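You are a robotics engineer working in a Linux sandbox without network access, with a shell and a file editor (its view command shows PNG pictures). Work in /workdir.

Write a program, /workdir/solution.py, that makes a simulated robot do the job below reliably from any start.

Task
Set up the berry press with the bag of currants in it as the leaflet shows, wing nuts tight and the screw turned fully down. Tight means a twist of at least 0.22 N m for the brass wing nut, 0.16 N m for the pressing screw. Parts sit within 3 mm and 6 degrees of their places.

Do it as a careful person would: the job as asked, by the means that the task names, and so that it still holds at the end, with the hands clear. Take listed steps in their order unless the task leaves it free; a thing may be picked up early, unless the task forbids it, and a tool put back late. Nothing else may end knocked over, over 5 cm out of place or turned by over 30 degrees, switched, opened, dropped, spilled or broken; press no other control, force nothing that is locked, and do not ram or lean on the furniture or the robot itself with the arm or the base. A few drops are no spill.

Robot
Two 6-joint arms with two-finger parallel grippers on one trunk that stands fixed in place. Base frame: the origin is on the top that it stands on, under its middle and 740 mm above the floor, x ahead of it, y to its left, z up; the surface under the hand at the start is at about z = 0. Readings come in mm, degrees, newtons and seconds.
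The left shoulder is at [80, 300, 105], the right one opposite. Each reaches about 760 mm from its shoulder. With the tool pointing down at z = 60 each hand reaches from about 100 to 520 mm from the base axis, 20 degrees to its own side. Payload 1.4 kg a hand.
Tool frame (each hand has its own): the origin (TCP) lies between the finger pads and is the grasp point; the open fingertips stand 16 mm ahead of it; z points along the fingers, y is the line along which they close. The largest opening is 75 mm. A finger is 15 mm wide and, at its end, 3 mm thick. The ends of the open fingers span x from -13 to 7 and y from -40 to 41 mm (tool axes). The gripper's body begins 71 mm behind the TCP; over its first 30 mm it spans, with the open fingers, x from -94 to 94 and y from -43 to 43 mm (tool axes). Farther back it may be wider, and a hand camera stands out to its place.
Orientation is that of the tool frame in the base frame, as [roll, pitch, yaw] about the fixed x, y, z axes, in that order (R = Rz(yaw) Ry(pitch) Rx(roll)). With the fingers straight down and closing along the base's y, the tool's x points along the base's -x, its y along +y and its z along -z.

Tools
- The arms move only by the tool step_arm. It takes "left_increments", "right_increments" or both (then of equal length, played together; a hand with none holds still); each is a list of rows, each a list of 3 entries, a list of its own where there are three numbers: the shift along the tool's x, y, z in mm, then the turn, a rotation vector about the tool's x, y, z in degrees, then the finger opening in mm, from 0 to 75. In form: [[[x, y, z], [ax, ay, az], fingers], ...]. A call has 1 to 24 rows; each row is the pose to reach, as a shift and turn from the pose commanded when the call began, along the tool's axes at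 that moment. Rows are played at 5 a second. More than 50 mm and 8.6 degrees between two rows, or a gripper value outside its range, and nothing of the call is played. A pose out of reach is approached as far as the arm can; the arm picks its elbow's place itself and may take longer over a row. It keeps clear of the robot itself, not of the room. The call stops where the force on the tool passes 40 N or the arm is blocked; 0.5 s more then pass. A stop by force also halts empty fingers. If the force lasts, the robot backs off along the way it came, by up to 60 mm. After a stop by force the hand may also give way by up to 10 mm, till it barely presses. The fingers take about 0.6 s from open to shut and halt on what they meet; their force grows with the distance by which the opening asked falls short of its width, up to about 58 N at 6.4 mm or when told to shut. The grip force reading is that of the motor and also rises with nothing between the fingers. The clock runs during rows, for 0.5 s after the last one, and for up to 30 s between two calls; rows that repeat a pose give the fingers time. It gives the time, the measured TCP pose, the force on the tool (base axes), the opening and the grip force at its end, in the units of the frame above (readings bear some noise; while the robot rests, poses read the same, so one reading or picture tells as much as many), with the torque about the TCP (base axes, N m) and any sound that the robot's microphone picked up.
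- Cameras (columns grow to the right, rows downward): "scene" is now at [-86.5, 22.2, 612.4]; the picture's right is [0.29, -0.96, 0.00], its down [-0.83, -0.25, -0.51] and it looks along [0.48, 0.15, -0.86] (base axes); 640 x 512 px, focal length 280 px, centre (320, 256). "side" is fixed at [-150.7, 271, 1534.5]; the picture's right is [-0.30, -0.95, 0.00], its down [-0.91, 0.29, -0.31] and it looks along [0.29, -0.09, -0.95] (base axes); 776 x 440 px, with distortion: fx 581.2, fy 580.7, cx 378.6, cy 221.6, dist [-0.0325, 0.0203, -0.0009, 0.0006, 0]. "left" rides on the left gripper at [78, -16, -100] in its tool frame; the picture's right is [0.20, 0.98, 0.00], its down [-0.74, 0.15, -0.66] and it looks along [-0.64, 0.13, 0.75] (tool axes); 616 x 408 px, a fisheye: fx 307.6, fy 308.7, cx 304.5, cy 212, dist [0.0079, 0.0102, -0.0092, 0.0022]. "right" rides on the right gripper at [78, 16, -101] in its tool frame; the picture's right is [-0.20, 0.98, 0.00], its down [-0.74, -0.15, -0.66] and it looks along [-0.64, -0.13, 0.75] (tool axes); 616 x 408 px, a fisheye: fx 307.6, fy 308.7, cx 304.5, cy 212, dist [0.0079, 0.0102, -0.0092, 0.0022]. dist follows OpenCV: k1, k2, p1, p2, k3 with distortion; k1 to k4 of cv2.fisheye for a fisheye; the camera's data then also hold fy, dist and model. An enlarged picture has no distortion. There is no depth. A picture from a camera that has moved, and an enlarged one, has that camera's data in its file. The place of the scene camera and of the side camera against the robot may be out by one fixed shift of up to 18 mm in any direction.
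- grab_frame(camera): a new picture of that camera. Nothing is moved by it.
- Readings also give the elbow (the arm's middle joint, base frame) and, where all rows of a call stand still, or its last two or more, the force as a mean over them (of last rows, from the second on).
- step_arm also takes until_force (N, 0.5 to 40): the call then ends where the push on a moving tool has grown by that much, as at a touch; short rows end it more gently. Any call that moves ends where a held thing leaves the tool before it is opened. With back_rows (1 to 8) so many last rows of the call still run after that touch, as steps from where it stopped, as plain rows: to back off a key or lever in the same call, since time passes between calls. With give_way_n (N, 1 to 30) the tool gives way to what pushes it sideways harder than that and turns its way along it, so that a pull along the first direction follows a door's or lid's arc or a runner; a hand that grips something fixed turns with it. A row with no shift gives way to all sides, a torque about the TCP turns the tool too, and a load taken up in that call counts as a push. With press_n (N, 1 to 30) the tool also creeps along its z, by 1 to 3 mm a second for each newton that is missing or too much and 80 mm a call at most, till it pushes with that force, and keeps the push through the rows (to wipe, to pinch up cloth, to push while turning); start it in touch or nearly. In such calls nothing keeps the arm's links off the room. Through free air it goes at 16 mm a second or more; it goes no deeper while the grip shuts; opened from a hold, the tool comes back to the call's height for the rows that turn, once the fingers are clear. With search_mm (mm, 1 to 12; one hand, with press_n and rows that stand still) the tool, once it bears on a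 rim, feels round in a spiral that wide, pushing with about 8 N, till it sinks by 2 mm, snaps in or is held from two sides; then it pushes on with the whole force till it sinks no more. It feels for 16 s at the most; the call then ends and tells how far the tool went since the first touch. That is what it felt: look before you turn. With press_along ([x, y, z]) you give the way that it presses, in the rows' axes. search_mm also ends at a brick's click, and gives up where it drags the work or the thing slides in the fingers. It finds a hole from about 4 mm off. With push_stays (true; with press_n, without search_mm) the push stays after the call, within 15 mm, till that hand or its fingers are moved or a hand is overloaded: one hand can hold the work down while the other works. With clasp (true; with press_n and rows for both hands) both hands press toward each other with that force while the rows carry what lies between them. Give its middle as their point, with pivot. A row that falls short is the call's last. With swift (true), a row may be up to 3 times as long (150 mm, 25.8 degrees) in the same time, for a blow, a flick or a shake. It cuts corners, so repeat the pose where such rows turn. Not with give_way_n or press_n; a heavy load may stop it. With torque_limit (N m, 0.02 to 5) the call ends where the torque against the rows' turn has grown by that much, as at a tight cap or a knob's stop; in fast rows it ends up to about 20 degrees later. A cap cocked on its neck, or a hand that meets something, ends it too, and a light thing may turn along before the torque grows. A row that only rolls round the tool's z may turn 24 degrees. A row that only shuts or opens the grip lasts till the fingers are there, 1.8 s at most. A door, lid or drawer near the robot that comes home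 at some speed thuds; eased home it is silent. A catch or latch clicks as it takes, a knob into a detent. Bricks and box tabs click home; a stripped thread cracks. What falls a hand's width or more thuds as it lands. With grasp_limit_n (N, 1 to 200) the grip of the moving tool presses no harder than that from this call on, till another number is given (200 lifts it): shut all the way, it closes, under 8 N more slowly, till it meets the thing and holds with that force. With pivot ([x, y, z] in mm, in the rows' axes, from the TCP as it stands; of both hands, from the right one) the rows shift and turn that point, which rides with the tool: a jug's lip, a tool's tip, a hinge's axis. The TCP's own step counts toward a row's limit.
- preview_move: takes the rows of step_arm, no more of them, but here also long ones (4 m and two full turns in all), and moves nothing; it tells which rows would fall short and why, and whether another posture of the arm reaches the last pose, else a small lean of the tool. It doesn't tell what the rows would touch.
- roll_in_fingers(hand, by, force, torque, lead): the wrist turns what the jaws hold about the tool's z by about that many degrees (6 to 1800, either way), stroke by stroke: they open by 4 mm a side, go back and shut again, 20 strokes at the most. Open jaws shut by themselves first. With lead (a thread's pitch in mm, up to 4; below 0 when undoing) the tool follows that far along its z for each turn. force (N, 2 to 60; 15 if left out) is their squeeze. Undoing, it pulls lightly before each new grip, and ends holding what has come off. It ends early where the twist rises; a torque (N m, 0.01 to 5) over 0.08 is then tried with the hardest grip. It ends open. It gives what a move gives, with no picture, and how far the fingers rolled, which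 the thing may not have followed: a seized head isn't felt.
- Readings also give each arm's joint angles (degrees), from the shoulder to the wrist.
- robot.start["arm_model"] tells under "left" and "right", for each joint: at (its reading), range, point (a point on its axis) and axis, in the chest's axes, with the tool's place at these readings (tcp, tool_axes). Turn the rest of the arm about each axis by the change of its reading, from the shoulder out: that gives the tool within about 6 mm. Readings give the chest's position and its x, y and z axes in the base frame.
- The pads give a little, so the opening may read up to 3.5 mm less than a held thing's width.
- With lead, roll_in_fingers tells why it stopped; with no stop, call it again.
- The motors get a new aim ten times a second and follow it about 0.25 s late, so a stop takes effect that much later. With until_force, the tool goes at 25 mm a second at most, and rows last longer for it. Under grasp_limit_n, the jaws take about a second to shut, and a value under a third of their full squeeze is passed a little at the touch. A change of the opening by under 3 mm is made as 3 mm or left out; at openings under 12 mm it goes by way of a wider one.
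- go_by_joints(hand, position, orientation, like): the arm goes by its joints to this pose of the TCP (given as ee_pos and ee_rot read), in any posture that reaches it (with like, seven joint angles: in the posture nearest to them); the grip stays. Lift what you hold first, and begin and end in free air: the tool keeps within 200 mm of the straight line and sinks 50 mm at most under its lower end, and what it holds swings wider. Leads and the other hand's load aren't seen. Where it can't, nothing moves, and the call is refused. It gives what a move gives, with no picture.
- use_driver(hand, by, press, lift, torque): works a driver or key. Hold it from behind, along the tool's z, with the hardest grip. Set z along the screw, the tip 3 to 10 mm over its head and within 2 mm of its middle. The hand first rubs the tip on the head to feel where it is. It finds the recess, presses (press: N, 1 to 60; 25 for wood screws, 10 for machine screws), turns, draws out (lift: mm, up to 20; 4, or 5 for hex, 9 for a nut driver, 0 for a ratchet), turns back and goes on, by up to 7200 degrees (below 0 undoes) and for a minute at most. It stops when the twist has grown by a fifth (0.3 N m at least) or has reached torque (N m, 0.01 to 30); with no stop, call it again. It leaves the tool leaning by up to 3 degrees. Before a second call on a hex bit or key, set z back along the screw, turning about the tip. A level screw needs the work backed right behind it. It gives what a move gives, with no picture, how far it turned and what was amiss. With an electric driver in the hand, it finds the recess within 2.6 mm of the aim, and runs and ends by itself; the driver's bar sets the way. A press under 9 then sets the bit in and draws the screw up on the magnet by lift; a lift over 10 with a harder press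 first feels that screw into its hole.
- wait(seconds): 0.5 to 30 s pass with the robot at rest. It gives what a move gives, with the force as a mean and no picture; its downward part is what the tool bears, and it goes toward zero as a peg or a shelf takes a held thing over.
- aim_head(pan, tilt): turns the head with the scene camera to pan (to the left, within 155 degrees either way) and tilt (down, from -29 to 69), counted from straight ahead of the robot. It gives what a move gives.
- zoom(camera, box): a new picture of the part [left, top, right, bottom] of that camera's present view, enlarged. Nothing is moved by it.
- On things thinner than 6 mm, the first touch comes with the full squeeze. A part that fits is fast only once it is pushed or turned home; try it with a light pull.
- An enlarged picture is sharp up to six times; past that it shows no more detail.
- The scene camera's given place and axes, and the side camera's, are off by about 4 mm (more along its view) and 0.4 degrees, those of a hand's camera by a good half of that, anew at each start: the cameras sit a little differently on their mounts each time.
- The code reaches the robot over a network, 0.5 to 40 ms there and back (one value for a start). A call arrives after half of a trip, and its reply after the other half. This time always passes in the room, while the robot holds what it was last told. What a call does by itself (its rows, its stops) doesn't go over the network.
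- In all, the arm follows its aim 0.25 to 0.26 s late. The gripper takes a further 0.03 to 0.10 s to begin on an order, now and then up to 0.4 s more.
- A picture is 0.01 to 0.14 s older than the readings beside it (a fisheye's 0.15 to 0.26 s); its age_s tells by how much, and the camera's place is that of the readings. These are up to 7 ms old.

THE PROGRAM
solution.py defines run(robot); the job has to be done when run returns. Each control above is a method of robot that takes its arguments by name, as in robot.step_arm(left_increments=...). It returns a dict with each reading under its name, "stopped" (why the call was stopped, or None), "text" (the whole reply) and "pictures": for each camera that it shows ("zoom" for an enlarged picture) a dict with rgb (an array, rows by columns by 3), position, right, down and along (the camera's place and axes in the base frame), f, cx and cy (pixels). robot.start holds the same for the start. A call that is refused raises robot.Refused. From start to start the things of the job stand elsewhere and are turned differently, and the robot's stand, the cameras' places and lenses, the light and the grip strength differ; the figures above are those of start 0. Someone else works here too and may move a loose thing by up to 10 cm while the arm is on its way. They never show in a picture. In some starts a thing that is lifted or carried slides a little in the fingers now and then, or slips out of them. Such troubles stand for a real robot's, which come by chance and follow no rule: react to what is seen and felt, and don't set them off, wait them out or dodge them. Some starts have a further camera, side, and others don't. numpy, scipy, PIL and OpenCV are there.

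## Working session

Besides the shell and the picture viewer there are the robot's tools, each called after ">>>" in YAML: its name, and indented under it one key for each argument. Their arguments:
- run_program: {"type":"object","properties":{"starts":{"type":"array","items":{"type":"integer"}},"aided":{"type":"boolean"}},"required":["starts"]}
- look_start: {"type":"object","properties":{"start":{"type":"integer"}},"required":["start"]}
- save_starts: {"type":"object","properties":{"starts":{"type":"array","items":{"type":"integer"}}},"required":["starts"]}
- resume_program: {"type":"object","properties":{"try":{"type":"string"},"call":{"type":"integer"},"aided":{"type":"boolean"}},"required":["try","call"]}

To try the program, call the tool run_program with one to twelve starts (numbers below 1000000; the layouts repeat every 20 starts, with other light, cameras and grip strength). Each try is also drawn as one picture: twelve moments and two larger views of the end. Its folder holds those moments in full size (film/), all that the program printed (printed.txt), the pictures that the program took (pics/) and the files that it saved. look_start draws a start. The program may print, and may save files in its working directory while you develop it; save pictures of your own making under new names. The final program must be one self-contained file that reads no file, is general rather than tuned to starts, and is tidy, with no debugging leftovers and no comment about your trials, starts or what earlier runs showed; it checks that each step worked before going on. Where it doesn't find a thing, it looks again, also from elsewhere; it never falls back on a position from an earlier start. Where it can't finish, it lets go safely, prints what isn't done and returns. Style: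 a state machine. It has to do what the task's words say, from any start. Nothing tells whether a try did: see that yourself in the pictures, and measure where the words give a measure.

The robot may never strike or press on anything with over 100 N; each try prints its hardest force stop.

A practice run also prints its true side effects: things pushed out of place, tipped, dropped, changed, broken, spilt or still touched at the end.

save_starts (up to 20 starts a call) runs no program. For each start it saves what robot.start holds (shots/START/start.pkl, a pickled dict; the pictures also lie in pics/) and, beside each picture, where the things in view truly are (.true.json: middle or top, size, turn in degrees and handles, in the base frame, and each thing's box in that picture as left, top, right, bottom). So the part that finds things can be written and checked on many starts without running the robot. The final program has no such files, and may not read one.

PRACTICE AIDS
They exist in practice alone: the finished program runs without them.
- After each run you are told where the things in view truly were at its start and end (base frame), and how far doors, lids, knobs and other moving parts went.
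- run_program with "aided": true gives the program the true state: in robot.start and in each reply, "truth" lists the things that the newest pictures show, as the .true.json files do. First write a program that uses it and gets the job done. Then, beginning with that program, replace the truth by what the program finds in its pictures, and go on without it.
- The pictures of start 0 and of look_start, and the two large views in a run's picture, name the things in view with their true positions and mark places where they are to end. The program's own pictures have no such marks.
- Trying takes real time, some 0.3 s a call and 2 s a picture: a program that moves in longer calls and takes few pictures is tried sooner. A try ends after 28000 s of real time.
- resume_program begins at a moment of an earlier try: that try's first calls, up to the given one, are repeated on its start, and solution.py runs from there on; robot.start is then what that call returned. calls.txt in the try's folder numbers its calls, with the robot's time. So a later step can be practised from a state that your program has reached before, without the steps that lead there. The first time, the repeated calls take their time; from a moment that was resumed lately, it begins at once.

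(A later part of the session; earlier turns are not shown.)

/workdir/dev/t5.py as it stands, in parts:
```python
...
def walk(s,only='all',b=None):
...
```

View /workdir/runs/040_start78/film.png

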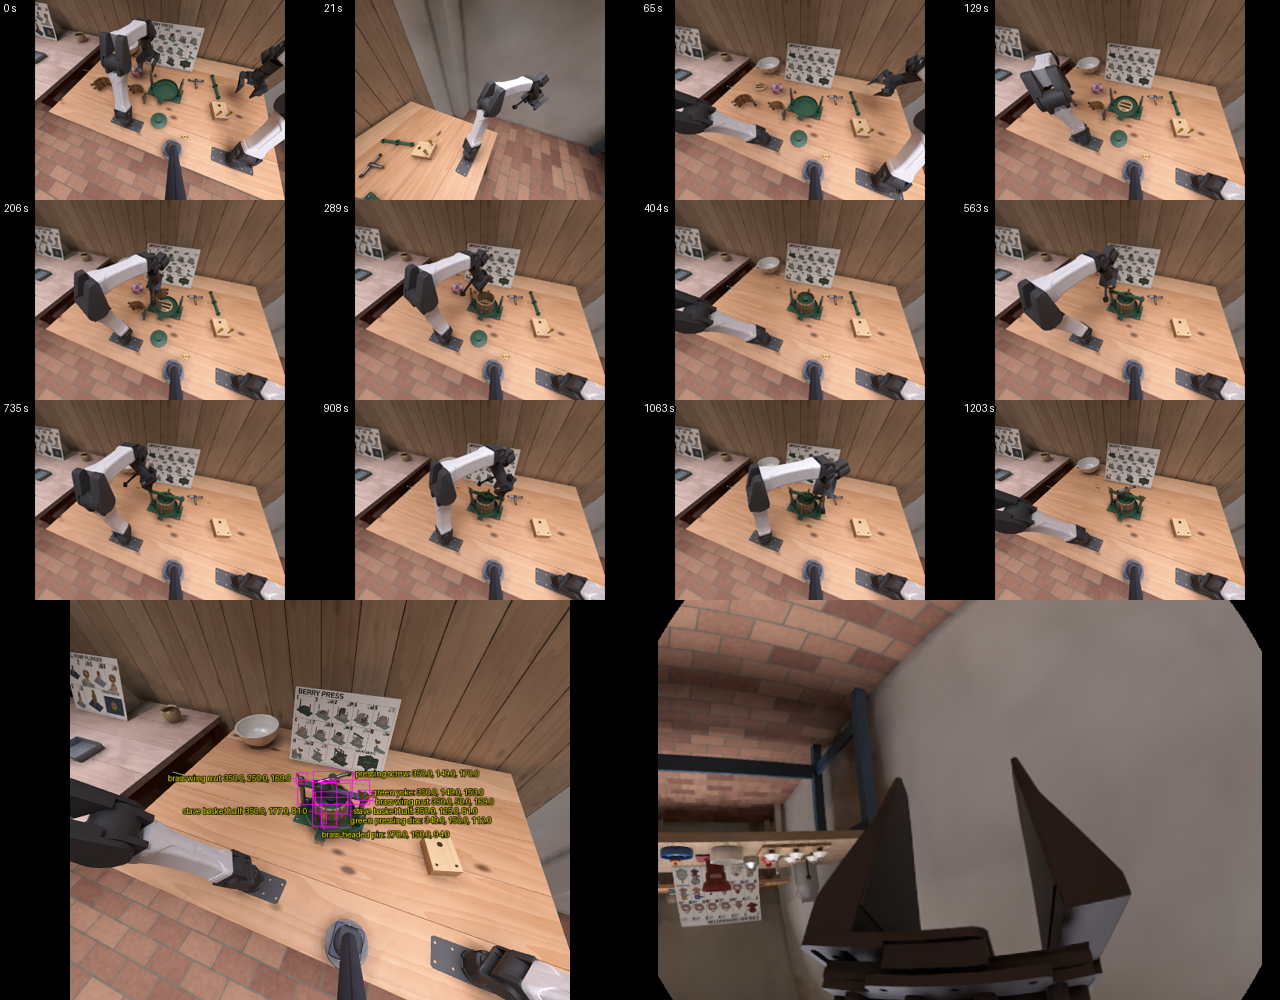

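```bash
cd /workdir/dev; grep -ih "sound\|crack\|thud\|click" ../runs/040_start*/log.txt | sed 's/.*gap [0-9.]* [0-9.]*//' | sort | uniq -c | sort -rn | cut -c1-200| head; n=$(grep "Trouble" ../runs/040_start74/log.txt | head -1 | sed 's/^\[\([0-9]*\).*/\1/'); W=170 ./lg 040_start74 $((n-14)) $((n+22)) 'see . (press|yoke)'
```

```text
[690 1039] see l screw OK q0.75 v1.00 inn 0.4 -0.2 -0.4 -0.3 0.0 0.0 | at 145.7 -114.6 6.7
[691 1041] >l 3r 0.0 0.0 0.0 g0 grasp_limit_n=60 @ 144.8 -74.0 28.6 F -0.4 0.3 1.0 M -0.09 0.07 -0.01 gap 13.6 56.3 
[692 1042] >l 4r -9.1 0.2 -23.3 g0 @ 144.0 -73.2 49.9 F 0.8 0.3 -4.3 M -0.12 -0.01 0.01 gap 13.6 55.8 
[693 1042] see l screw OK q0.81 v0.84 inn 0.5 0.6 -0.5 -0.7 -1.1 -7.3 | at 144.7 -114.5 27.8
[693 1042] == carry | screw screw wall 1172
[694 1047] >l 19r 49.0 188.2 -213.9 | -29.9 76.0 65.0 g0 @ 335.6 43.2 228.8 F 0.0 0.7 -0.6 M 0.01 0.13 -0.02 gap 13.6 55.8 
[695 1047] see l screw OK q0.85 v0.88 inn 0.7 -2.9 0.6 -5.9 0.2 0.0 | press -7.9 -3.4 175.1 -7.6 4.8 -74.1
[695 1047] == fit | screw screw wall 1177
[696 1049] >l 6r -9.3 -0.7 5.2 | -0.6 7.9 -0.3 g0 @ 337.0 45.2 217.6 F -0.8 1.1 -1.4 M 0.00 0.11 -0.03 gap 13.6 55.6 
[697 1049] see l screw OK q0.80 v0.84 inn 0.2 -1.0 -0.3 -1.2 0.2 0.2 | press -0.4 0.7 164.4 -0.9 1.0 -74.5
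[698 1050] >l 4r -10.9 0.2 2.2 | -0.1 1.1 -0.4 g0 until_force=14 @ 336.6 44.0 212.2 F 0.7 0.6 0.8 M 0.02 0.11 0.02 gap 13.6 56.2 
[699 1050] see l screw OK q0.78 v0.85 inn 0.1 -0.1 0.2 -0.6 0.1 -0.1 | press 0.4 0.0 159.9 0.4 0.2 -74.3
[700 1052] >l 2r -2.9 -0.1 0.9 | -0.1 0.5 -0.2 g0 until_force=14 @ 337.3 43.2 211.7 F 1.1 3.2 0.3 M 0.03 0.09 0.01 gap 13.6 55.8 
[701 1052] see l screw OK q0.81 v0.85 inn -0.5 -0.1 0.1 -0.1 0.0 -0.0 | press 2.2 -0.7 159.8 1.5 -0.8 -74.4
[702 1053] >l 2r -2.5 -0.2 0.9 | 0.1 0.1 -0.0 g0 until_force=14 @ 337.3 43.3 211.2 F -0.1 5.1 1.9 M -0.03 0.07 0.02 gap 13.6 56.0 
[703 1053] see l screw OK q0.81 v0.84 inn -0.2 -0.0 0.1 -0.0 -0.0 -0.1 | press 2.7 -0.5 159.7 2.6 -1.3 -74.5
[704 1055] >l 8r 26.4 2.2 -8.4 | 0.7 -9.9 0.7 g0 @ 334.1 41.6 231.6 F -0.1 1.4 -4.6 M 0.00 -0.06 -0.02 gap 13.6 55.4 
[704 1055] !! Trouble the screw does not go into its place
[704 1055] == recover | screw screw wall 1191
[705 1055] see l screw OK q0.82 v0.85 inn 0.2 0.7 -0.4 1.6 0.1 0.2 | press -8.3 -4.5 177.4 -6.1 4.7 -73.7
[706 1057] >l 4r 13.5 0.8 -6.5 g0 @ 333.5 41.3 244.6 F 0.6 -0.2 -4.2 M 0.00 -0.06 0.01 gap 13.6 55.6 
[706 1057] == set_aside | screw screw wall 1193
[706 1057] == carry | screw screw wall 1193
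[707 1062] >l 24r -87.9 -145.7 266.8 | 73.4 -23.4 -147.8 g0 @ 475.0 251.3 57.5 F -1.5 0.3 -1.7 M 0.04 -0.03 0.00 gap 13.6 56.2 
[708 1062] see l screw OK q0.80 v0.89 inn -0.9 -1.4 0.1 -1.9 -0.1 -0.2 | at 519.3 252.1 46.0
[708 1062] == set_down | screw screw wall 1201
[709 1065] >l 9r 9.3 3.7 34.2 g0 until_force=16 @ 474.3 249.3 24.2 F -1.3 0.4 2.5 M 0.04 -0.11 -0.03 gap 13.6 56.1 
[710 1065] see l screw OK q0.74 v0.87 inn -0.2 -0.3 0.2 -3.4 -0.0 -2.3 | at 518.3 250.0 14.7
[710 1065] == release | screw screw wall 1204
[711 1066] >l 2r -1.2 -1.9 -3.5 g0 @ 475.8 247.4 26.0 F -1.5 1.6 -1.6 M 0.00 -0.03 -0.06 gap 13.6 55.9 
[712 1067] >l 1r 0.0 0.0 0.0 g29 @ 475.9 247.7 26.2 F 1.0 -0.1 -0.4 M 0.05 0.00 0.02 gap 29.8 0.2 
[713 1068] >l 5r -2.5 -1.1 -41.4 | 0.1 -0.3 -0.3 g29 @ 468.1 250.0 65.0 F 0.9 -0.2 -1.1 M 0.05 -0.05 0.01 gap 29.8 0.1 
[714 1068] see l screw OK q0.71 v0.99 inn 1.8 0.3 -0.5 -0.1 0.3 1.0 | at 520.4 250.0 6.5
[714 1068] == plan | screw screw wall 1208
[714 1068] == approach | screw screw left lean 24 w13.4 cost 4.4 final True wall 1208
[715 1070] >l 2r 6.8 -0.3 0.8 | -4.5 -5.0 2.9 g29 @ 460.0 248.5 63.3 F 0.0 -0.4 -1.7 M -0.01 -0.01 -0.02 gap 29.8 0.0 
[716 1070] see l screw OK q0.74 v1.00 inn -1.0 0.2 -0.2 -0.1 0.2 -0.2 | at 520.5 248.8 6.5
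[716 1070] == grasp | screw screw wall 1210
[717 1071] >l 4r -0.5 -0.9 23.1 | -0.4 -0.1 0.6 g29 @ 469.7 247.1 43.3 F -4.5 1.1 -0.8 M -0.01 -0.06 -0.01 gap 29.8 0.0 
[718 1071] see l screw OK q0.76 v0.99 inn -0.1 0.3 0.5 -0.0 -0.2 -0.6 | at 520.2 248.7 6.4
[719 1073] >l 5r 1.7 -0.3 18.9 | -0.4 0.2 0.1 g29 @ 474.5 246.7 26.0 F -2.0 1.0 1.7 M -0.05 0.05 0.01 gap 29.8 0.1 
[720 1073] see l screw OK q0.76 v0.99 inn 0.5 -0.1 -0.3 -0.2 -0.6 -0.5 | at 520.3 249.1 6.4
[721 1074] >l 2r -0.0 0.3 1.0 | -0.5 -0.1 -0.2 g29 @ 474.2 247.5 24.5 F 1.8 0.8 0.7 M -0.03 0.04 -0.01 gap 29.8 0.1 
[722 1074] see l screw OK q0.78 v1.00 inn -0.2 -0.4 0.3 -0.1 -0.3 -0.3 | at 520.2 249.1 6.5
[723 1075] >l 3r 0.0 0.0 0.0 g0 grasp_limit_n=60 @ 475.3 246.9 25.0 F -3.5 0.4 0.6 M -0.01 -0.10 0.01 gap 13.9 55.9 
[724 1077] >l 4r -8.9 -0.2 -23.3 g0 @ 474.8 246.9 45.7 F -2.8 -0.4 -4.8 M -0.03 -0.11 0.01 gap 13.9 56.3 
[725 1077] see l screw OK q0.81 v0.86 inn 0.0 -0.5 -0.9 -0.1 -0.5 -0.3 | at 520.4 249.4 27.3
[725 1077] == carry | screw screw wall 1219
[726 1082] >l 24r 63.3 -202.9 -236.9 | -66.4 11.6 151.3 g0 @ 333.6 41.6 240.9 F 0.2 1.7 -1.6 M 0.00 0.07 0.00 gap 13.9 56.2 
```

```bash
cd /workdir/dev; n=$(grep "shut to 0" ../runs/040_start78/log.txt | head -1 | sed 's/^\[\([0-9]*\).*/\1/'); W=170 ./lg 040_start78 $((n-12)) $((n+22)) 'see . (press|yoke)'
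```

```text
[556 759] >l 2r 0.0 0.2 -0.0 | 0.7 0.0 1.3 g0 @ 345.5 253.9 174.8 F 0.0 -2.0 0.3 M 0.00 0.07 0.48 gap 42.5 53.2 
[557 760] >l 2r -0.1 -0.8 0.1 | -1.4 0.0 -3.7 g0 @ 345.4 253.5 174.9 F 0.0 0.7 -0.1 M -0.03 -0.01 -0.11 gap 42.5 52.5 
[558 761] >l 1r -0.0 0.0 -0.0 g54 @ 345.5 253.4 174.8 F -1.3 0.7 -1.3 M 0.01 0.00 -0.04 gap 54.2 0.1 
[559 762] >l 2r 0.4 -0.1 0.2 | -4.3 -0.0 -5.8 g54 @ 345.1 253.8 174.4 F 2.2 0.2 0.2 M -0.04 0.02 -0.04 gap 54.2 0.0 
[559 762] == leave | left nut nut 2 wall 919
[560 763] >l 6r -15.3 0.0 -28.1 g54 @ 345.4 254.8 205.7 F -2.8 0.0 -3.5 M 0.03 -0.05 0.01 gap 54.2 0.0 
[561 763] see l nut 2 OK q0.69 v0.86 inn 0.2 -2.2 -1.7 0.0 -0.1 2.1 | press -0.3 100.4 158.7 -0.3 -1.1 67.6
[561 763] == plan | right nut nut 2 wall 921
[561 763] == approach | right nut nut 1 left lean 56 w43 cost 5.9 final True wall 923
[562 770] >l 16r -6.2 83.4 168.9 | 10.5 36.6 -100.3 g57 @ 440.7 326.0 61.0 F -4.7 -1.6 -0.2 M 0.02 0.02 -0.01 gap 57.4 0.0 
[563 770] see l nut 1 OK q0.83 v0.95 inn 1.8 5.5 -0.6 -3.1 -1.9 4.6 | at 448.2 296.4 11.7
[563 770] == grasp | right nut nut 1 wall 928
[564 771] >l 5r -7.7 -1.4 23.6 | 1.5 1.7 -1.5 g57 @ 446.1 320.2 37.1 F -4.4 -2.1 0.7 M 0.05 0.01 -0.03 gap 57.4 0.0 
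[565 771] see l nut 1 OK q0.79 v1.01 inn 0.2 0.5 -1.3 -2.6 -0.8 4.4 | at 448.5 295.6 12.2
[566 773] >l 5r -4.3 0.4 17.5 | 0.1 1.2 -0.6 g57 @ 449.5 314.7 21.9 F -0.2 1.1 3.5 M 0.09 0.12 -0.07 gap 57.4 0.0 
[567 773] see l nut 1 OK q0.82 v1.00 inn 0.4 -0.7 -0.5 -0.6 -1.1 2.7 | at 448.6 295.5 12.7
[568 775] >l 3r -0.0 -0.0 0.0 g0 grasp_limit_n=60 @ 450.5 312.5 22.2 F -1.3 0.6 0.5 M -0.05 0.02 -0.04 gap 0.0 38.0 
[568 775] !! Trouble the fingers shut to 0 mm, not on the nut
[568 775] == recover | right nut nut 1 wall 933
[569 776] >l 2r 2.0 -1.1 0.6 | 0.3 0.6 -0.2 g0 @ 450.6 311.4 22.0 F 1.0 0.8 0.6 M 0.02 -0.01 -0.03 gap 0.0 37.4 
[570 777] >l 1r 0.0 0.0 -0.0 g20 @ 450.5 311.5 21.9 F -0.3 0.6 1.0 M 0.00 0.06 0.02 gap 20.1 0.1 
[571 778] >l 4r 8.7 -2.6 -12.0 g20 @ 450.2 311.1 34.2 F 0.8 0.2 -1.3 M 0.00 -0.04 -0.02 gap 20.1 0.1 
[572 783] >l 24r -192.6 606.3 -453.5 | -11.8 -76.4 -33.6 g20 @ -213.1 688.1 182.5 F 1.1 -1.2 -1.2 M 0.00 -0.04 0.01 gap 20.1 0.1 
[573 784] >l 1r -0.0 -0.0 -0.0 g20 @ -213.4 688.1 182.5 F 1.3 -1.5 -1.9 M 0.01 -0.05 0.01 gap 20.1 0.1 
[574 784] see s nut 1 OK q0.59 v0.09 inn -0.5 -3.4 -6.6 3.9 -25.7 0.2 | at 454.6 292.7 13.3
[574 784] == plan | right nut nut 1 wall 940
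[574 784] == approach | right nut nut 1 left lean 32 w39.46709007300815 cost 7.5 final True wall 942
[575 790] >l 24r 601.0 -325.6 -323.6 | -102.7 -16.7 -138.3 g53 @ 435.3 336.2 43.6 F -0.1 -0.3 0.6 M 0.08 -0.02 0.01 gap 53.0 0.0 
[576 791] >l 1r -0.0 0.0 -0.0 g53 @ 435.3 335.9 43.6 F 1.1 -0.6 0.5 M 0.04 -0.03 0.01 gap 53.0 0.1 
[577 791] see l nut 1 NO q0.33 v0.96 inn 7.6 3.3 4.3 -8.9 -5.4 2.0 | at 454.6 292.7 13.3
[577 791] == hunt | right nut nut 1 wall 947
[577 791] == search | right nut nut 1 wall 947
[578 796] >l 19r -15.9 -108.4 -113.7 | -25.9 4.6 -64.2 g53 @ 337.5 335.3 165.2 F 3.3 0.4 2.2 M -0.01 -0.03 -0.04 gap 53.0 0.0 
[579 797] >l 1r 0.0 0.0 0.0 g75 @ 336.0 335.0 164.8 F -0.7 -0.1 -2.2 M -0.03 0.00 -0.02 gap 75.0 0.0 
[580 797] sift 0.44 q0.80 t90 434 286 11 | 0.44L q0.76 t90 434 286 11 | 0.44L q0.72 t90 425 287 21 | 0.37L q0.72 t90 434 282 11
[580 797] discover l nut 1 449.4 302.4 0.0 FOUND 431.9 284.2 10.5 tilt 90 1s
[581 800] >l 10r -16.1 -22.3 60.1 | 11.6 4.6 -66.5 g75 @ 369.3 307.1 116.9 F 0.9 0.4 0.7 M -0.01 0.05 0.00 gap 75.0 0.0 
[582 800] see l nut 1 OK q0.75 v0.97 inn -0.4 -1.8 -0.0 -0.3 -0.6 -1.8 | at 428.3 273.6 10.5
[582 800] tint nut 1 0.63
[583 806] >l 24r 13.4 -8.0 -58.8 | -43.6 -8.4 161.6 g75 @ 354.2 314.5 174.2 F -2.5 0.6 -3.4 M -0.02 0.00 0.04 gap 75.0 0.0 
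[584 806] see l nut 1 OK q0.66 v1.00 inn -0.1 0.2 0.8 -2.6 0.3 -0.8 | at 428.4 273.8 10.5
[584 806] tint nut 1 0.48
[584 806] == audit | right nut nut 1 wall 961
[585 808] >l 5r -123.8 -39.7 -82.1 | -1.7 -6.4 -5.7 g75 @ 300.6 177.1 215.9 F -1.3 3.2 -3.8 M -0.06 0.00 -0.01 gap 75.0 0.0 
[586 808] see l half 2 OK q0.64 v0.23 inn -0.6 0.3 -0.3 -0.1 0.5 0.3 | press 0.4 0.3 35.4 -0.0 -0.3 -90.0
[586 808] see l pin 2 OK q0.69 v0.69 inn 0.8 -0.7 -1.0 0.1 -0.4 1.0 | press -74.1 0.4 52.2 0.1 1.7 -14.5
[586 808] see l half 1 OK q0.61 v0.72 inn -0.4 -0.3 -0.4 -0.2 0.4 0.1 | press 0.3 0.9 35.7 0.0 -0.1 90.1
[586 808] see l pin 1 OK q0.83 v0.49 inn -0.7 0.4 -0.6 1.1 2.5 -0.1 | press 72.5 1.1 52.8 0.5 -0.0 -14.9
[586 808] == plan | right nut nut 1 wall 963
[586 808] == approach | right nut nut 1 left lean 16 w39.46709007300815 cost 9.4 final True wall 964
[587 812] >l 13r 106.1 61.9 211.4 | 35.7 -19.5 23.6 g53 @ 436.7 302.6 58.6 F 2.1 -0.7 1.4 M 0.05 0.03 0.01 gap 53.0 0.0 
[588 812] see l nut 1 OK q0.72 v1.01 inn 0.7 0.7 0.7 0.0 2.1 0.8 | at 428.3 274.4 10.5
[588 812] == grasp | right nut nut 1 wall 968
[589 814] >l 5r -0.3 1.0 25.1 | -0.2 -0.5 -1.4 g53 @ 434.1 296.2 34.7 F -0.8 0.7 1.7 M 0.03 0.01 -0.01 gap 53.0 0.0 
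[590 814] see l nut 1 OK q0.68 v1.00 inn -0.3 0.1 -1.0 -0.2 0.2 0.4 | at 428.4 273.7 10.5
```

```bash
cd /workdir/dev; cat src/a_geometry.py; awk 'length>120{c[FILENAME]++} END{for(k in c) print k,c[k]}' src/*.py; cat build.py
```

```text
"""Set up the berry press with its bag of currants, in the order of the leaflet.

The things are found by matching models of their edges to the cameras' pictures. One Kalman
filter holds their places together with the errors of both arms and of the cameras. A planner
picks the hand, the grasp and the way, and a state machine works through the leaflet and checks
each step before it goes on. Lengths are in mm and angles in degrees.
"""
import itertools
from collections import Counter
from dataclasses import dataclass, field, replace
from functools import cache, cached_property

import cv2
import numpy as np
from scipy.linalg import block_diag
from scipy.sparse.csgraph import dijkstra
from scipy.spatial import ConvexHull, cKDTree
from scipy.spatial.transform import Rotation

# ---------------------------------------------------------------------------------- poses

X, Y, Z = range(3)
HERE = np.eye(4)


def shift(x=0.0, y=0.0, z=0.0):
    x, y, z = np.broadcast_arrays(x, y, z)
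    pose = np.zeros(x.shape + (4, 4)) + HERE
    pose[..., :3, 3] = np.stack([x, y, z], -1)
    return pose


def turn(axis, degrees):
    angle = np.radians(degrees)
    pose = np.zeros(np.shape(angle) + (4, 4)) + HERE
    i, j = (axis + 1) % 3, (axis + 2) % 3
    pose[..., i, i] = pose[..., j, j] = np.cos(angle)
    pose[..., j, i] = np.sin(angle)
    pose[..., i, j] = -pose[..., j, i]
    return pose


def twist(vector):
    """The pose of six numbers: a shift and a rotation vector."""
    vector = np.asarray(vector, float)
    pose = shift(vector[..., 0], vector[..., 1], vector[..., 2])
    rotation = Rotation.from_rotvec(np.radians(vector[..., 3:]).reshape(-1, 3))
    pose[..., :3, :3] = rotation.as_matrix().reshape(vector.shape[:-1] + (3, 3))
    return pose


def untwist(pose):
    rotation = Rotation.from_matrix(pose[..., :3, :3].reshape(-1, 3, 3)).as_rotvec()
    return np.concatenate([pose[..., :3, 3], np.degrees(rotation).reshape(pose.shape[:-2] + (3,))], -1)


def inv(pose):
    result = np.zeros(pose.shape) + HERE
    result[..., :3, :3] = pose[..., :3, :3].swapaxes(-1, -2)
    result[..., :3, 3:] = -result[..., :3, :3] @ pose[..., :3, 3:]
    return result


def apply(pose, points):
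    return np.asarray(points, float) @ pose[..., :3, :3].swapaxes(-1, -2) + pose[..., None, :3, 3]


def norm(vectors):
    return np.linalg.norm(vectors, axis=-1)


def wrap(angle, period=360):
    return (angle + period / 2) % period - period / 2


def yaw_of(pose):
    return np.degrees(np.arctan2(pose[..., 1, 0], pose[..., 0, 0]))


def tilt_of(pose):
    return np.degrees(np.arccos(np.clip(pose[..., 2, 2], -1, 1)))


# ---------------------------------------------------------------------------------- the arms

SIDE = {"left": 1, "right": -1}
LOWEST = np.array([-148, -88, 2, -88, -86, -118.0])
HIGHEST = np.array([148, 118, 175, 85, 86, 118.0])
UPPER_ARM, FOREARM, FOREARM_RISE, WRIST = 264, 245, 60, 74
DOWN = turn(Y, 180)
FLANGE_TO_TOOL = shift(-44, 0, -166.3) @ DOWN
FINGERTIP = 15.5
JOINT_AXES = (Z, Y, Y, Y, X, Z)
LINK_WEIGHTS = ((1, 12.8, (0, 0, 132)), (2, 9.8, (122, 0, 55)), (3, 4.5, (20, 0, -60)),
                (4, 3.4, (0, 0, -10)), (5, 6.9, (0, 0, -70)))


def shoulder(hand):
    return shift(60, 300 * SIDE[hand], 105)


def other_hand(hand):
    return "right" if hand == "left" else "left"


def hands_near(point):
    return ("left", "right") if point[1] > 0 else ("right", "left")


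def links(base, joints):
    """The frames of the six links and of the tool."""
    offsets = (HERE, shift(20), shift(z=UPPER_ARM), shift(FOREARM, 0, FOREARM_RISE), shift(z=-WRIST), HERE)
    frames, frame = [], base
    for i, zero in enumerate((0, 0, 90, 90, 0, 0)):
        frame = frame @ offsets[i] @ turn(JOINT_AXES[i], joints[..., i] - zero)
        frames.append(frame)
    return frames + [frame @ FLANGE_TO_TOOL]


def solve(base, tool):
    """The joint angles that put the tool at a pose; NaN where it is too far."""
    flange = inv(base) @ tool @ inv(FLANGE_TO_TOOL)
    wrist = flange[..., :3, 3]
    swing = np.degrees(np.arctan2(wrist[..., 1], wrist[..., 0]))
    rest = turn(Z, -swing) @ flange
    pitch = np.arctan2(rest[..., 0, 2], rest[..., 2, 2])
    out = norm(wrist[..., :2]) - 20 + WRIST * np.sin(pitch)
    up = wrist[..., 2] + WRIST * np.cos(pitch)
    forearm = np.hypot(FOREARM, FOREARM_RISE)
    cosine = (out ** 2 + up ** 2 - UPPER_ARM ** 2 - forearm ** 2) / (2 * UPPER_ARM * forearm)
    bend = np.arccos(np.where(abs(cosine) < 1, cosine, np.nan))
    lift = np.degrees(np.arctan2(out, up) - np.arctan2(forearm * np.sin(bend), UPPER_ARM + forearm * np.cos(bend)))
    elbow = np.degrees(bend + np.arctan2(FOREARM_RISE, FOREARM))
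    return np.stack([swing, lift, elbow, np.degrees(pitch) + 180 - lift - elbow,
                     -np.degrees(np.arcsin(np.clip(rest[..., 1, 2], -1, 1))),
                     np.degrees(np.arctan2(rest[..., 1, 0], rest[..., 1, 1]))], -1)


def joint_room(joints):
    """Degrees left to the nearest joint limit, an all but straight elbow counting as one."""
    room = np.minimum((np.minimum(joints - LOWEST, HIGHEST - joints)).min(-1), joints[..., 2] - 30)
    return np.nan_to_num(room, nan=-90)


def gravity_torques(joints):
    frames = links(HERE, joints)
    torques = np.zeros(joints.shape)
    for link, weight, centre in LINK_WEIGHTS:
        point = apply(frames[link], [centre])[..., 0, :]
        for j in range(1, min(link, 4) + 1):
            lever, axis = point - frames[j][..., :3, 3], frames[j][..., :3, JOINT_AXES[j]]
            torques[..., j] += weight / 1000 * (axis[..., 1] * lever[..., 0] - axis[..., 0] * lever[..., 1])
    return torques


def camera_mount(hand):
    return np.array([78.0, -16 * SIDE[hand], -100])


@cache
def arm_balls(hand, gap):
    """Balls that cover an arm: for each link, rows of x, y, z and radius."""
    def chain(start, end, count):
        return np.linspace(start, end, count)

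    tool = [chain((-44, 0, -166, 34), (-44, 0, -100, 34), 4), chain((-30, 0, -125, 10), (*camera_mount(hand), 10), 8),
            [(*camera_mount(hand), 19)]]
    tool += [chain((x, -36, -80, 15), (x, 36, -80, 15), 5) for x in (-80, -56, -32, -8)]
    tool.append(chain((-78, -24, -63, 15), (-78, 24, -63, 15), 4))
    for side in (1, -1):
        for z, back, radius, count in ((13.5, -5, 2, 4), (8, -9, 2.5, 4), (1, -14, 3.5, 4), (-8, -20, 5, 4),
                                       (-20, -30, 7, 4), (-35, -42, 9.5, 4), (-52, -52, 12, 4), (-68, -62, 14, 4)):
            y = side * (gap / 2 + radius)
            tool.append(chain((10 - radius, y, z, radius), (back, y, z, radius), count))
    return {0: chain((0, 0, -70, 48), (10, 0, 0, 52), 3), 1: chain((0, 0, 40, 44), (0, 0, UPPER_ARM, 48), 7),
            2: chain((20, 0, 50, 44), (FOREARM, 0, FOREARM_RISE, 42), 7),
            3: np.array([(0, 0, -40, 42), (55, 0, -70, 38), (55, 0, -35, 38)]), 6: np.vstack(tool)}


def balls_at(hand, gap, frames, first_link=0):
    """The centres and radii of an arm's balls, the tool's coming last."""
    balls = {link: rows for link, rows in arm_balls(hand, round(gap)).items() if link >= first_link}
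    centres = np.concatenate([apply(frames[link], rows[:, :3]) for link, rows in balls.items()], -2)
    return centres, np.concatenate([rows[:, 3] for rows in balls.values()])

src/b_shapes.py 4
src/i_job.py 12
src/f_rig.py 3
src/g_eyes.py 5
src/e_planner.py 15
src/d_belief.py 1
src/c_vision.py 6
import glob,sys
src=''.join(open(f).read() for f in sorted(glob.glob('/workdir/dev/src/*.py')))
open('/workdir/dev/sol.py','w').write(src)
if len(sys.argv)>1:
    extra=''.join('\n'+open('/workdir/dev/'+f).read() for f in sys.argv[1:] if f!='final')
    open('/workdir/solution.py','w').write(src+extra)
```

```bash
cd /workdir/dev; awk 'length>120{print FILENAME":"FNR": "$0}' src/*.py | sed 's/src\///'; cat > unused.py <<'E'
import ast,re,collections
src=open('sol.py').read(); t=ast.parse(src)
uses=collections.Counter()
for n in ast.walk(t):
    if isinstance(n,ast.Name) and isinstance(n.ctx,ast.Load): uses[n.id]+=1
    if isinstance(n,ast.Attribute) and isinstance(n.ctx,ast.Load): uses[n.attr]+=1
for n in ast.walk(t):
    if isinstance(n,(ast.FunctionDef,ast.ClassDef)) and not uses[n.name] and not n.name.startswith('__'): print('unused def',n.name)
    if isinstance(n,ast.Name) and isinstance(n.ctx,ast.Store) and not uses[n.id] and n.id!='_': print('unused name',n.id,n.lineno)
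    if isinstance(n,ast.Attribute) and isinstance(n.ctx,ast.Store) and not uses[n.attr]: print('unused attr',n.attr,n.lineno)
    if isinstance(n,ast.alias) and not uses[n.asname or n.name]: print('unused import',n.name)
    if isinstance(n,ast.FunctionDef):
        loads={m.id for m in ast.walk(n) if isinstance(m,ast.Name) and isinstance(m.ctx,ast.Load)}
        for a in n.args.args:
            if a.arg not in loads and a.arg!='self': print('unused arg',n.name,a.arg)
        for m in ast.walk(n):
            if isinstance(m,ast.Name) and isinstance(m.ctx,ast.Store) and m.id not in loads and m.id!='_': print('unused local',n.name,m.id)
        if n.args.defaults:
            names=[a.arg for a in n.args.args]; k=len(names)-len(n.args.defaults); meth=names[:1]==['self']
            calls=[c for c in ast.walk(t) if isinstance(c,ast.Call) and (getattr(c.func,'id',None)==n.name or getattr(c.func,'attr',None)==n.name)]
            for i in range(k,len(names)):
                if n.name!='__init__' and not any(len(c.args)>i-meth or any(w.arg in(names[i],None) for w in c.keywords) or any(isinstance(a,ast.Starred) for a in c.args) for c in calls): print('default never passed',n.name,names[i])
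E
python3 unused.py
```

```text
b_shapes.py:191:         return shift(-x, -y, level + self.shape.corners[:, 2].min() - apply(rotation, self.shape.corners)[:, 2].min()) @ rotation
b_shapes.py:197:         return [turn(X, tilt) @ turn(Z, spin) for tilt in np.linspace(0, self.most_tilt, int(self.most_tilt / step) + 1) for spin in
b_shapes.py:214:     "nut": Kind(Shape(nut_solids()), "brass", 180, (HERE, turn(X, 32), *turn(X, 90) @ turn(Z, NUT_ROLLS), *turn(X, [130, 180]))),
b_shapes.py:218:     "leaflet": Kind(Shape([hull([(x, y, z) for x, z in ((0, 0), (3, 0), (140, 265), (143, 264)) for y in (-210, 210)])]),
c_vision.py:17:         strength * np.maximum(np.cos(angle - np.float32(2 * np.pi * k / EDGE_BINS)), 0) ** 2, disc), (0, 0), 0.6 * spread)
c_vision.py:138:     return points[seen], (tangents * (senses[edge] / norm(tangents))[:, None])[seen], (first != second)[shown][edge][seen]
c_vision.py:191:         moved = np.clip(moved.reshape(len(lattice), -1, 2) + (pixels + 0.5).astype(np.float32), 0, self.picture.size - 1)
c_vision.py:193:         scores = self.picture.edges[edge_bin(normals), moved[..., 1], moved[..., 0]].mean(1) - 0.003 * norm(lattice) ** 2
c_vision.py:220:         information = information[:6, :6] - np.outer(information[6, :6], information[6, :6]) / (information + prior)[6, 6]
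c_vision.py:304:         poses = turn(Z, np.linspace(0, period, int(period * min(kind.shape.radius, 100) / 400) + 1, endpoint=False)) @ lie
d_belief.py:37:             self.state, self.covariance = np.pad(self.state, (0, len(sigmas))), np.pad(self.covariance, (0, len(sigmas)))
e_planner.py:71:             grasps += family(top, 6.4, 8, cost) + family(top, 6.4, 8, cost + 3, (-56, -44, 66) if abs(stave) > 2 else ())
e_planner.py:77:         for (side, height), way, angle in itertools.product(((-1, 28.4), (-1, 64.4), (1, 38.6)), turn(X, [90, -90]), range(0, 360, 24)):
e_planner.py:166:             steps = random.normal(size=(90, 6)) * (8, 8, 5, 5, 5, 5) * random.uniform(0, 1, (90, 1)) + (0, 0, 22, 0, 0, 0)
e_planner.py:182:         """Waypoints of a short way, low with a load, through a net of so many postures near the straight one. Else None."""
e_planner.py:188:         detours = random.normal((0, -18, 0, -8, 0, 0), (9, 12, 16, 18, 7, 9), (count, 6)) * random.uniform(0, spread, (count, 1))
e_planner.py:196:         costs = (near | near.T) * (5 + lengths * (1 + (load is not None) * (tips[:, None, 2] + tips[:, 2]).clip(0) / 400))
e_planner.py:217:         for count, spread, wanted in ((0, 0, TRAVEL_CLEARANCE), (250, 1.5, TRAVEL_CLEARANCE), (1000, 3, TRAVEL_CLEARANCE), (1200, 3, 5)):
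e_planner.py:257:             clearance = np.minimum(*(room.clearance(part.reshape(-1, 6), gap).reshape(len(best), -1).min(1) for part, gap
e_planner.py:322:         if choice.cost < (5.5 if rest is kind.rests[0] else 12 if tilt_of(rest) < tilt_of(belief.pose(name)) - 15 else np.inf):
e_planner.py:324:         stops = np.array([raised(spot @ turns, [25, 0]) for spot in free_spots(belief, name, rest)]).reshape(-1, len(turns), 2, 4, 4)
e_planner.py:325:         rough = {hand: stances(belief, hand, stops.reshape(-1, 2, 4, 4), grasps).reshape(-1, len(turns), len(grasps)).min(1)
e_planner.py:335:         goals = {hand: np.minimum(goals[hand], (rough[hand] + second[:, None]).min(0, initial=np.inf) + REGRASP) for hand in SIDE}
e_planner.py:353:     others = [apply(belief.pose(other), kind_of(other).shape.cloud(8))[:, :2] for other in belief.places if other != name]
e_planner.py:379:             costs.append(norm((spots - middle - length * way[:, 0])[:, :2]).min(initial=300) / 25 + crowding + height / 60)
e_planner.py:382:     leans = (turn(Z, np.arange(0, 360, 30))[:, None] @ [Grasp(HERE, lean, 0, 0).tool for lean in (-20, 8, 30, 50)]).reshape(-1, 1, 4, 4)
f_rig.py:44:             rows = [[row[:3], row[3:], float(self.asked_gap[hand])] for row in untwist(inv(self.aim[hand]) @ some).tolist()]
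f_rig.py:75:         route = Room(self.belief, hand, above_all=above_all).route(joints, gap, load) if joint_room(joints) > 0 else None
f_rig.py:79:         self.travel(hand, out + across + back, [13] * len(out) + [30 if held else ROW_SHIFT] * len(across) + [13] * len(back))
g_eyes.py:94:             return found.quality / kind_of(name).clarity - 0.6 * max(0.6 - found.in_view, 0) - 0.06 * (tints[-1] < LEAST_TINT)
g_eyes.py:211:         guesses = best_of([Guess(score, pose, picture, level > 0) for rest, level in itertools.product(kind.rests, LEDGES)
g_eyes.py:219:                 if len(spots) < 2 and all(norm(view.seen_at(spot, 0) - view.seen_at(other, 0)) > 40 for other, _ in spots):
g_eyes.py:236:                 if not self.measure(picture, name, on_top(2, 2), SURE_MATCH) and self.tints(picture, name)[0] < LEAST_TINT / 2:
g_eyes.py:266:             self.choose(picture, "screw", "holder", SCREW_HOLE @ turn(Z, np.arange(0, 180, 30)), (0.7, 0.7, 0.3, 1.5, 1.5, 12), 0.65)
i_job.py:125:         """Look closely, from two sides, at a thing that seems to be found. Says if it is there; else it is forgotten."""
i_job.py:128:             if sum(seen) < 2 and len(seen) < 3 and (picture := self.look_from(hand, self.belief.middle(name), 250, wrist)):
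i_job.py:132:         if sum(seen) < np.clip(len(seen), 1, 2) or not Surroundings(self.belief, name).support(self.belief.pose(name), 8):
i_job.py:190:         seats, pose = next(step.seats for step in STEPS if step.title == title), self.belief.relative(self.done[title], "press")
i_job.py:244:         self.name, self.move = min(((name, move) for name, move in moves.items() if move), key=lambda pair: pair[1].cost)
i_job.py:256:         found = self.belief.places[self.name].parent == "table" and plan_shove(self.belief, self.name, self.attempts[self.title])
i_job.py:327:         return self.eyes.follow(picture, name, on_top(0.3, 0.2), on_top(1, 1) * (4 if name.startswith(("half", "pin")) else 1))
i_job.py:431:         lugs = np.outer((1,) if "front pin" in self.done else (1, -1), (LUG_SPACING, 0, 0)) + (0, 0, HALF_SEAT + TOP_LUG)
i_job.py:443:                  if k == count - 1 or step.kind == "pin" or step.kind == "half" and STEPS[count - 1].title == "back pin"]
i_job.py:487:         return self.eyes.choose(picture, self.name, "press", poses, (*sigmas, 12 * bool(kind_of(self.name).period)), least)
i_job.py:553:         stopped = self.swing(turning.last, 2.5 if slow else 7.5, NUT_PITCH * (start - turning.last) / 360, torque_limit=0.2)
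i_job.py:568:         needed, pivot = NUT_TWIST + self.turning.drag, shift(*self.belief.pose(self.name)[:3, 3] - self.rig.offset(self.hand))
default never passed balls_at first_link
default never passed glance least
```

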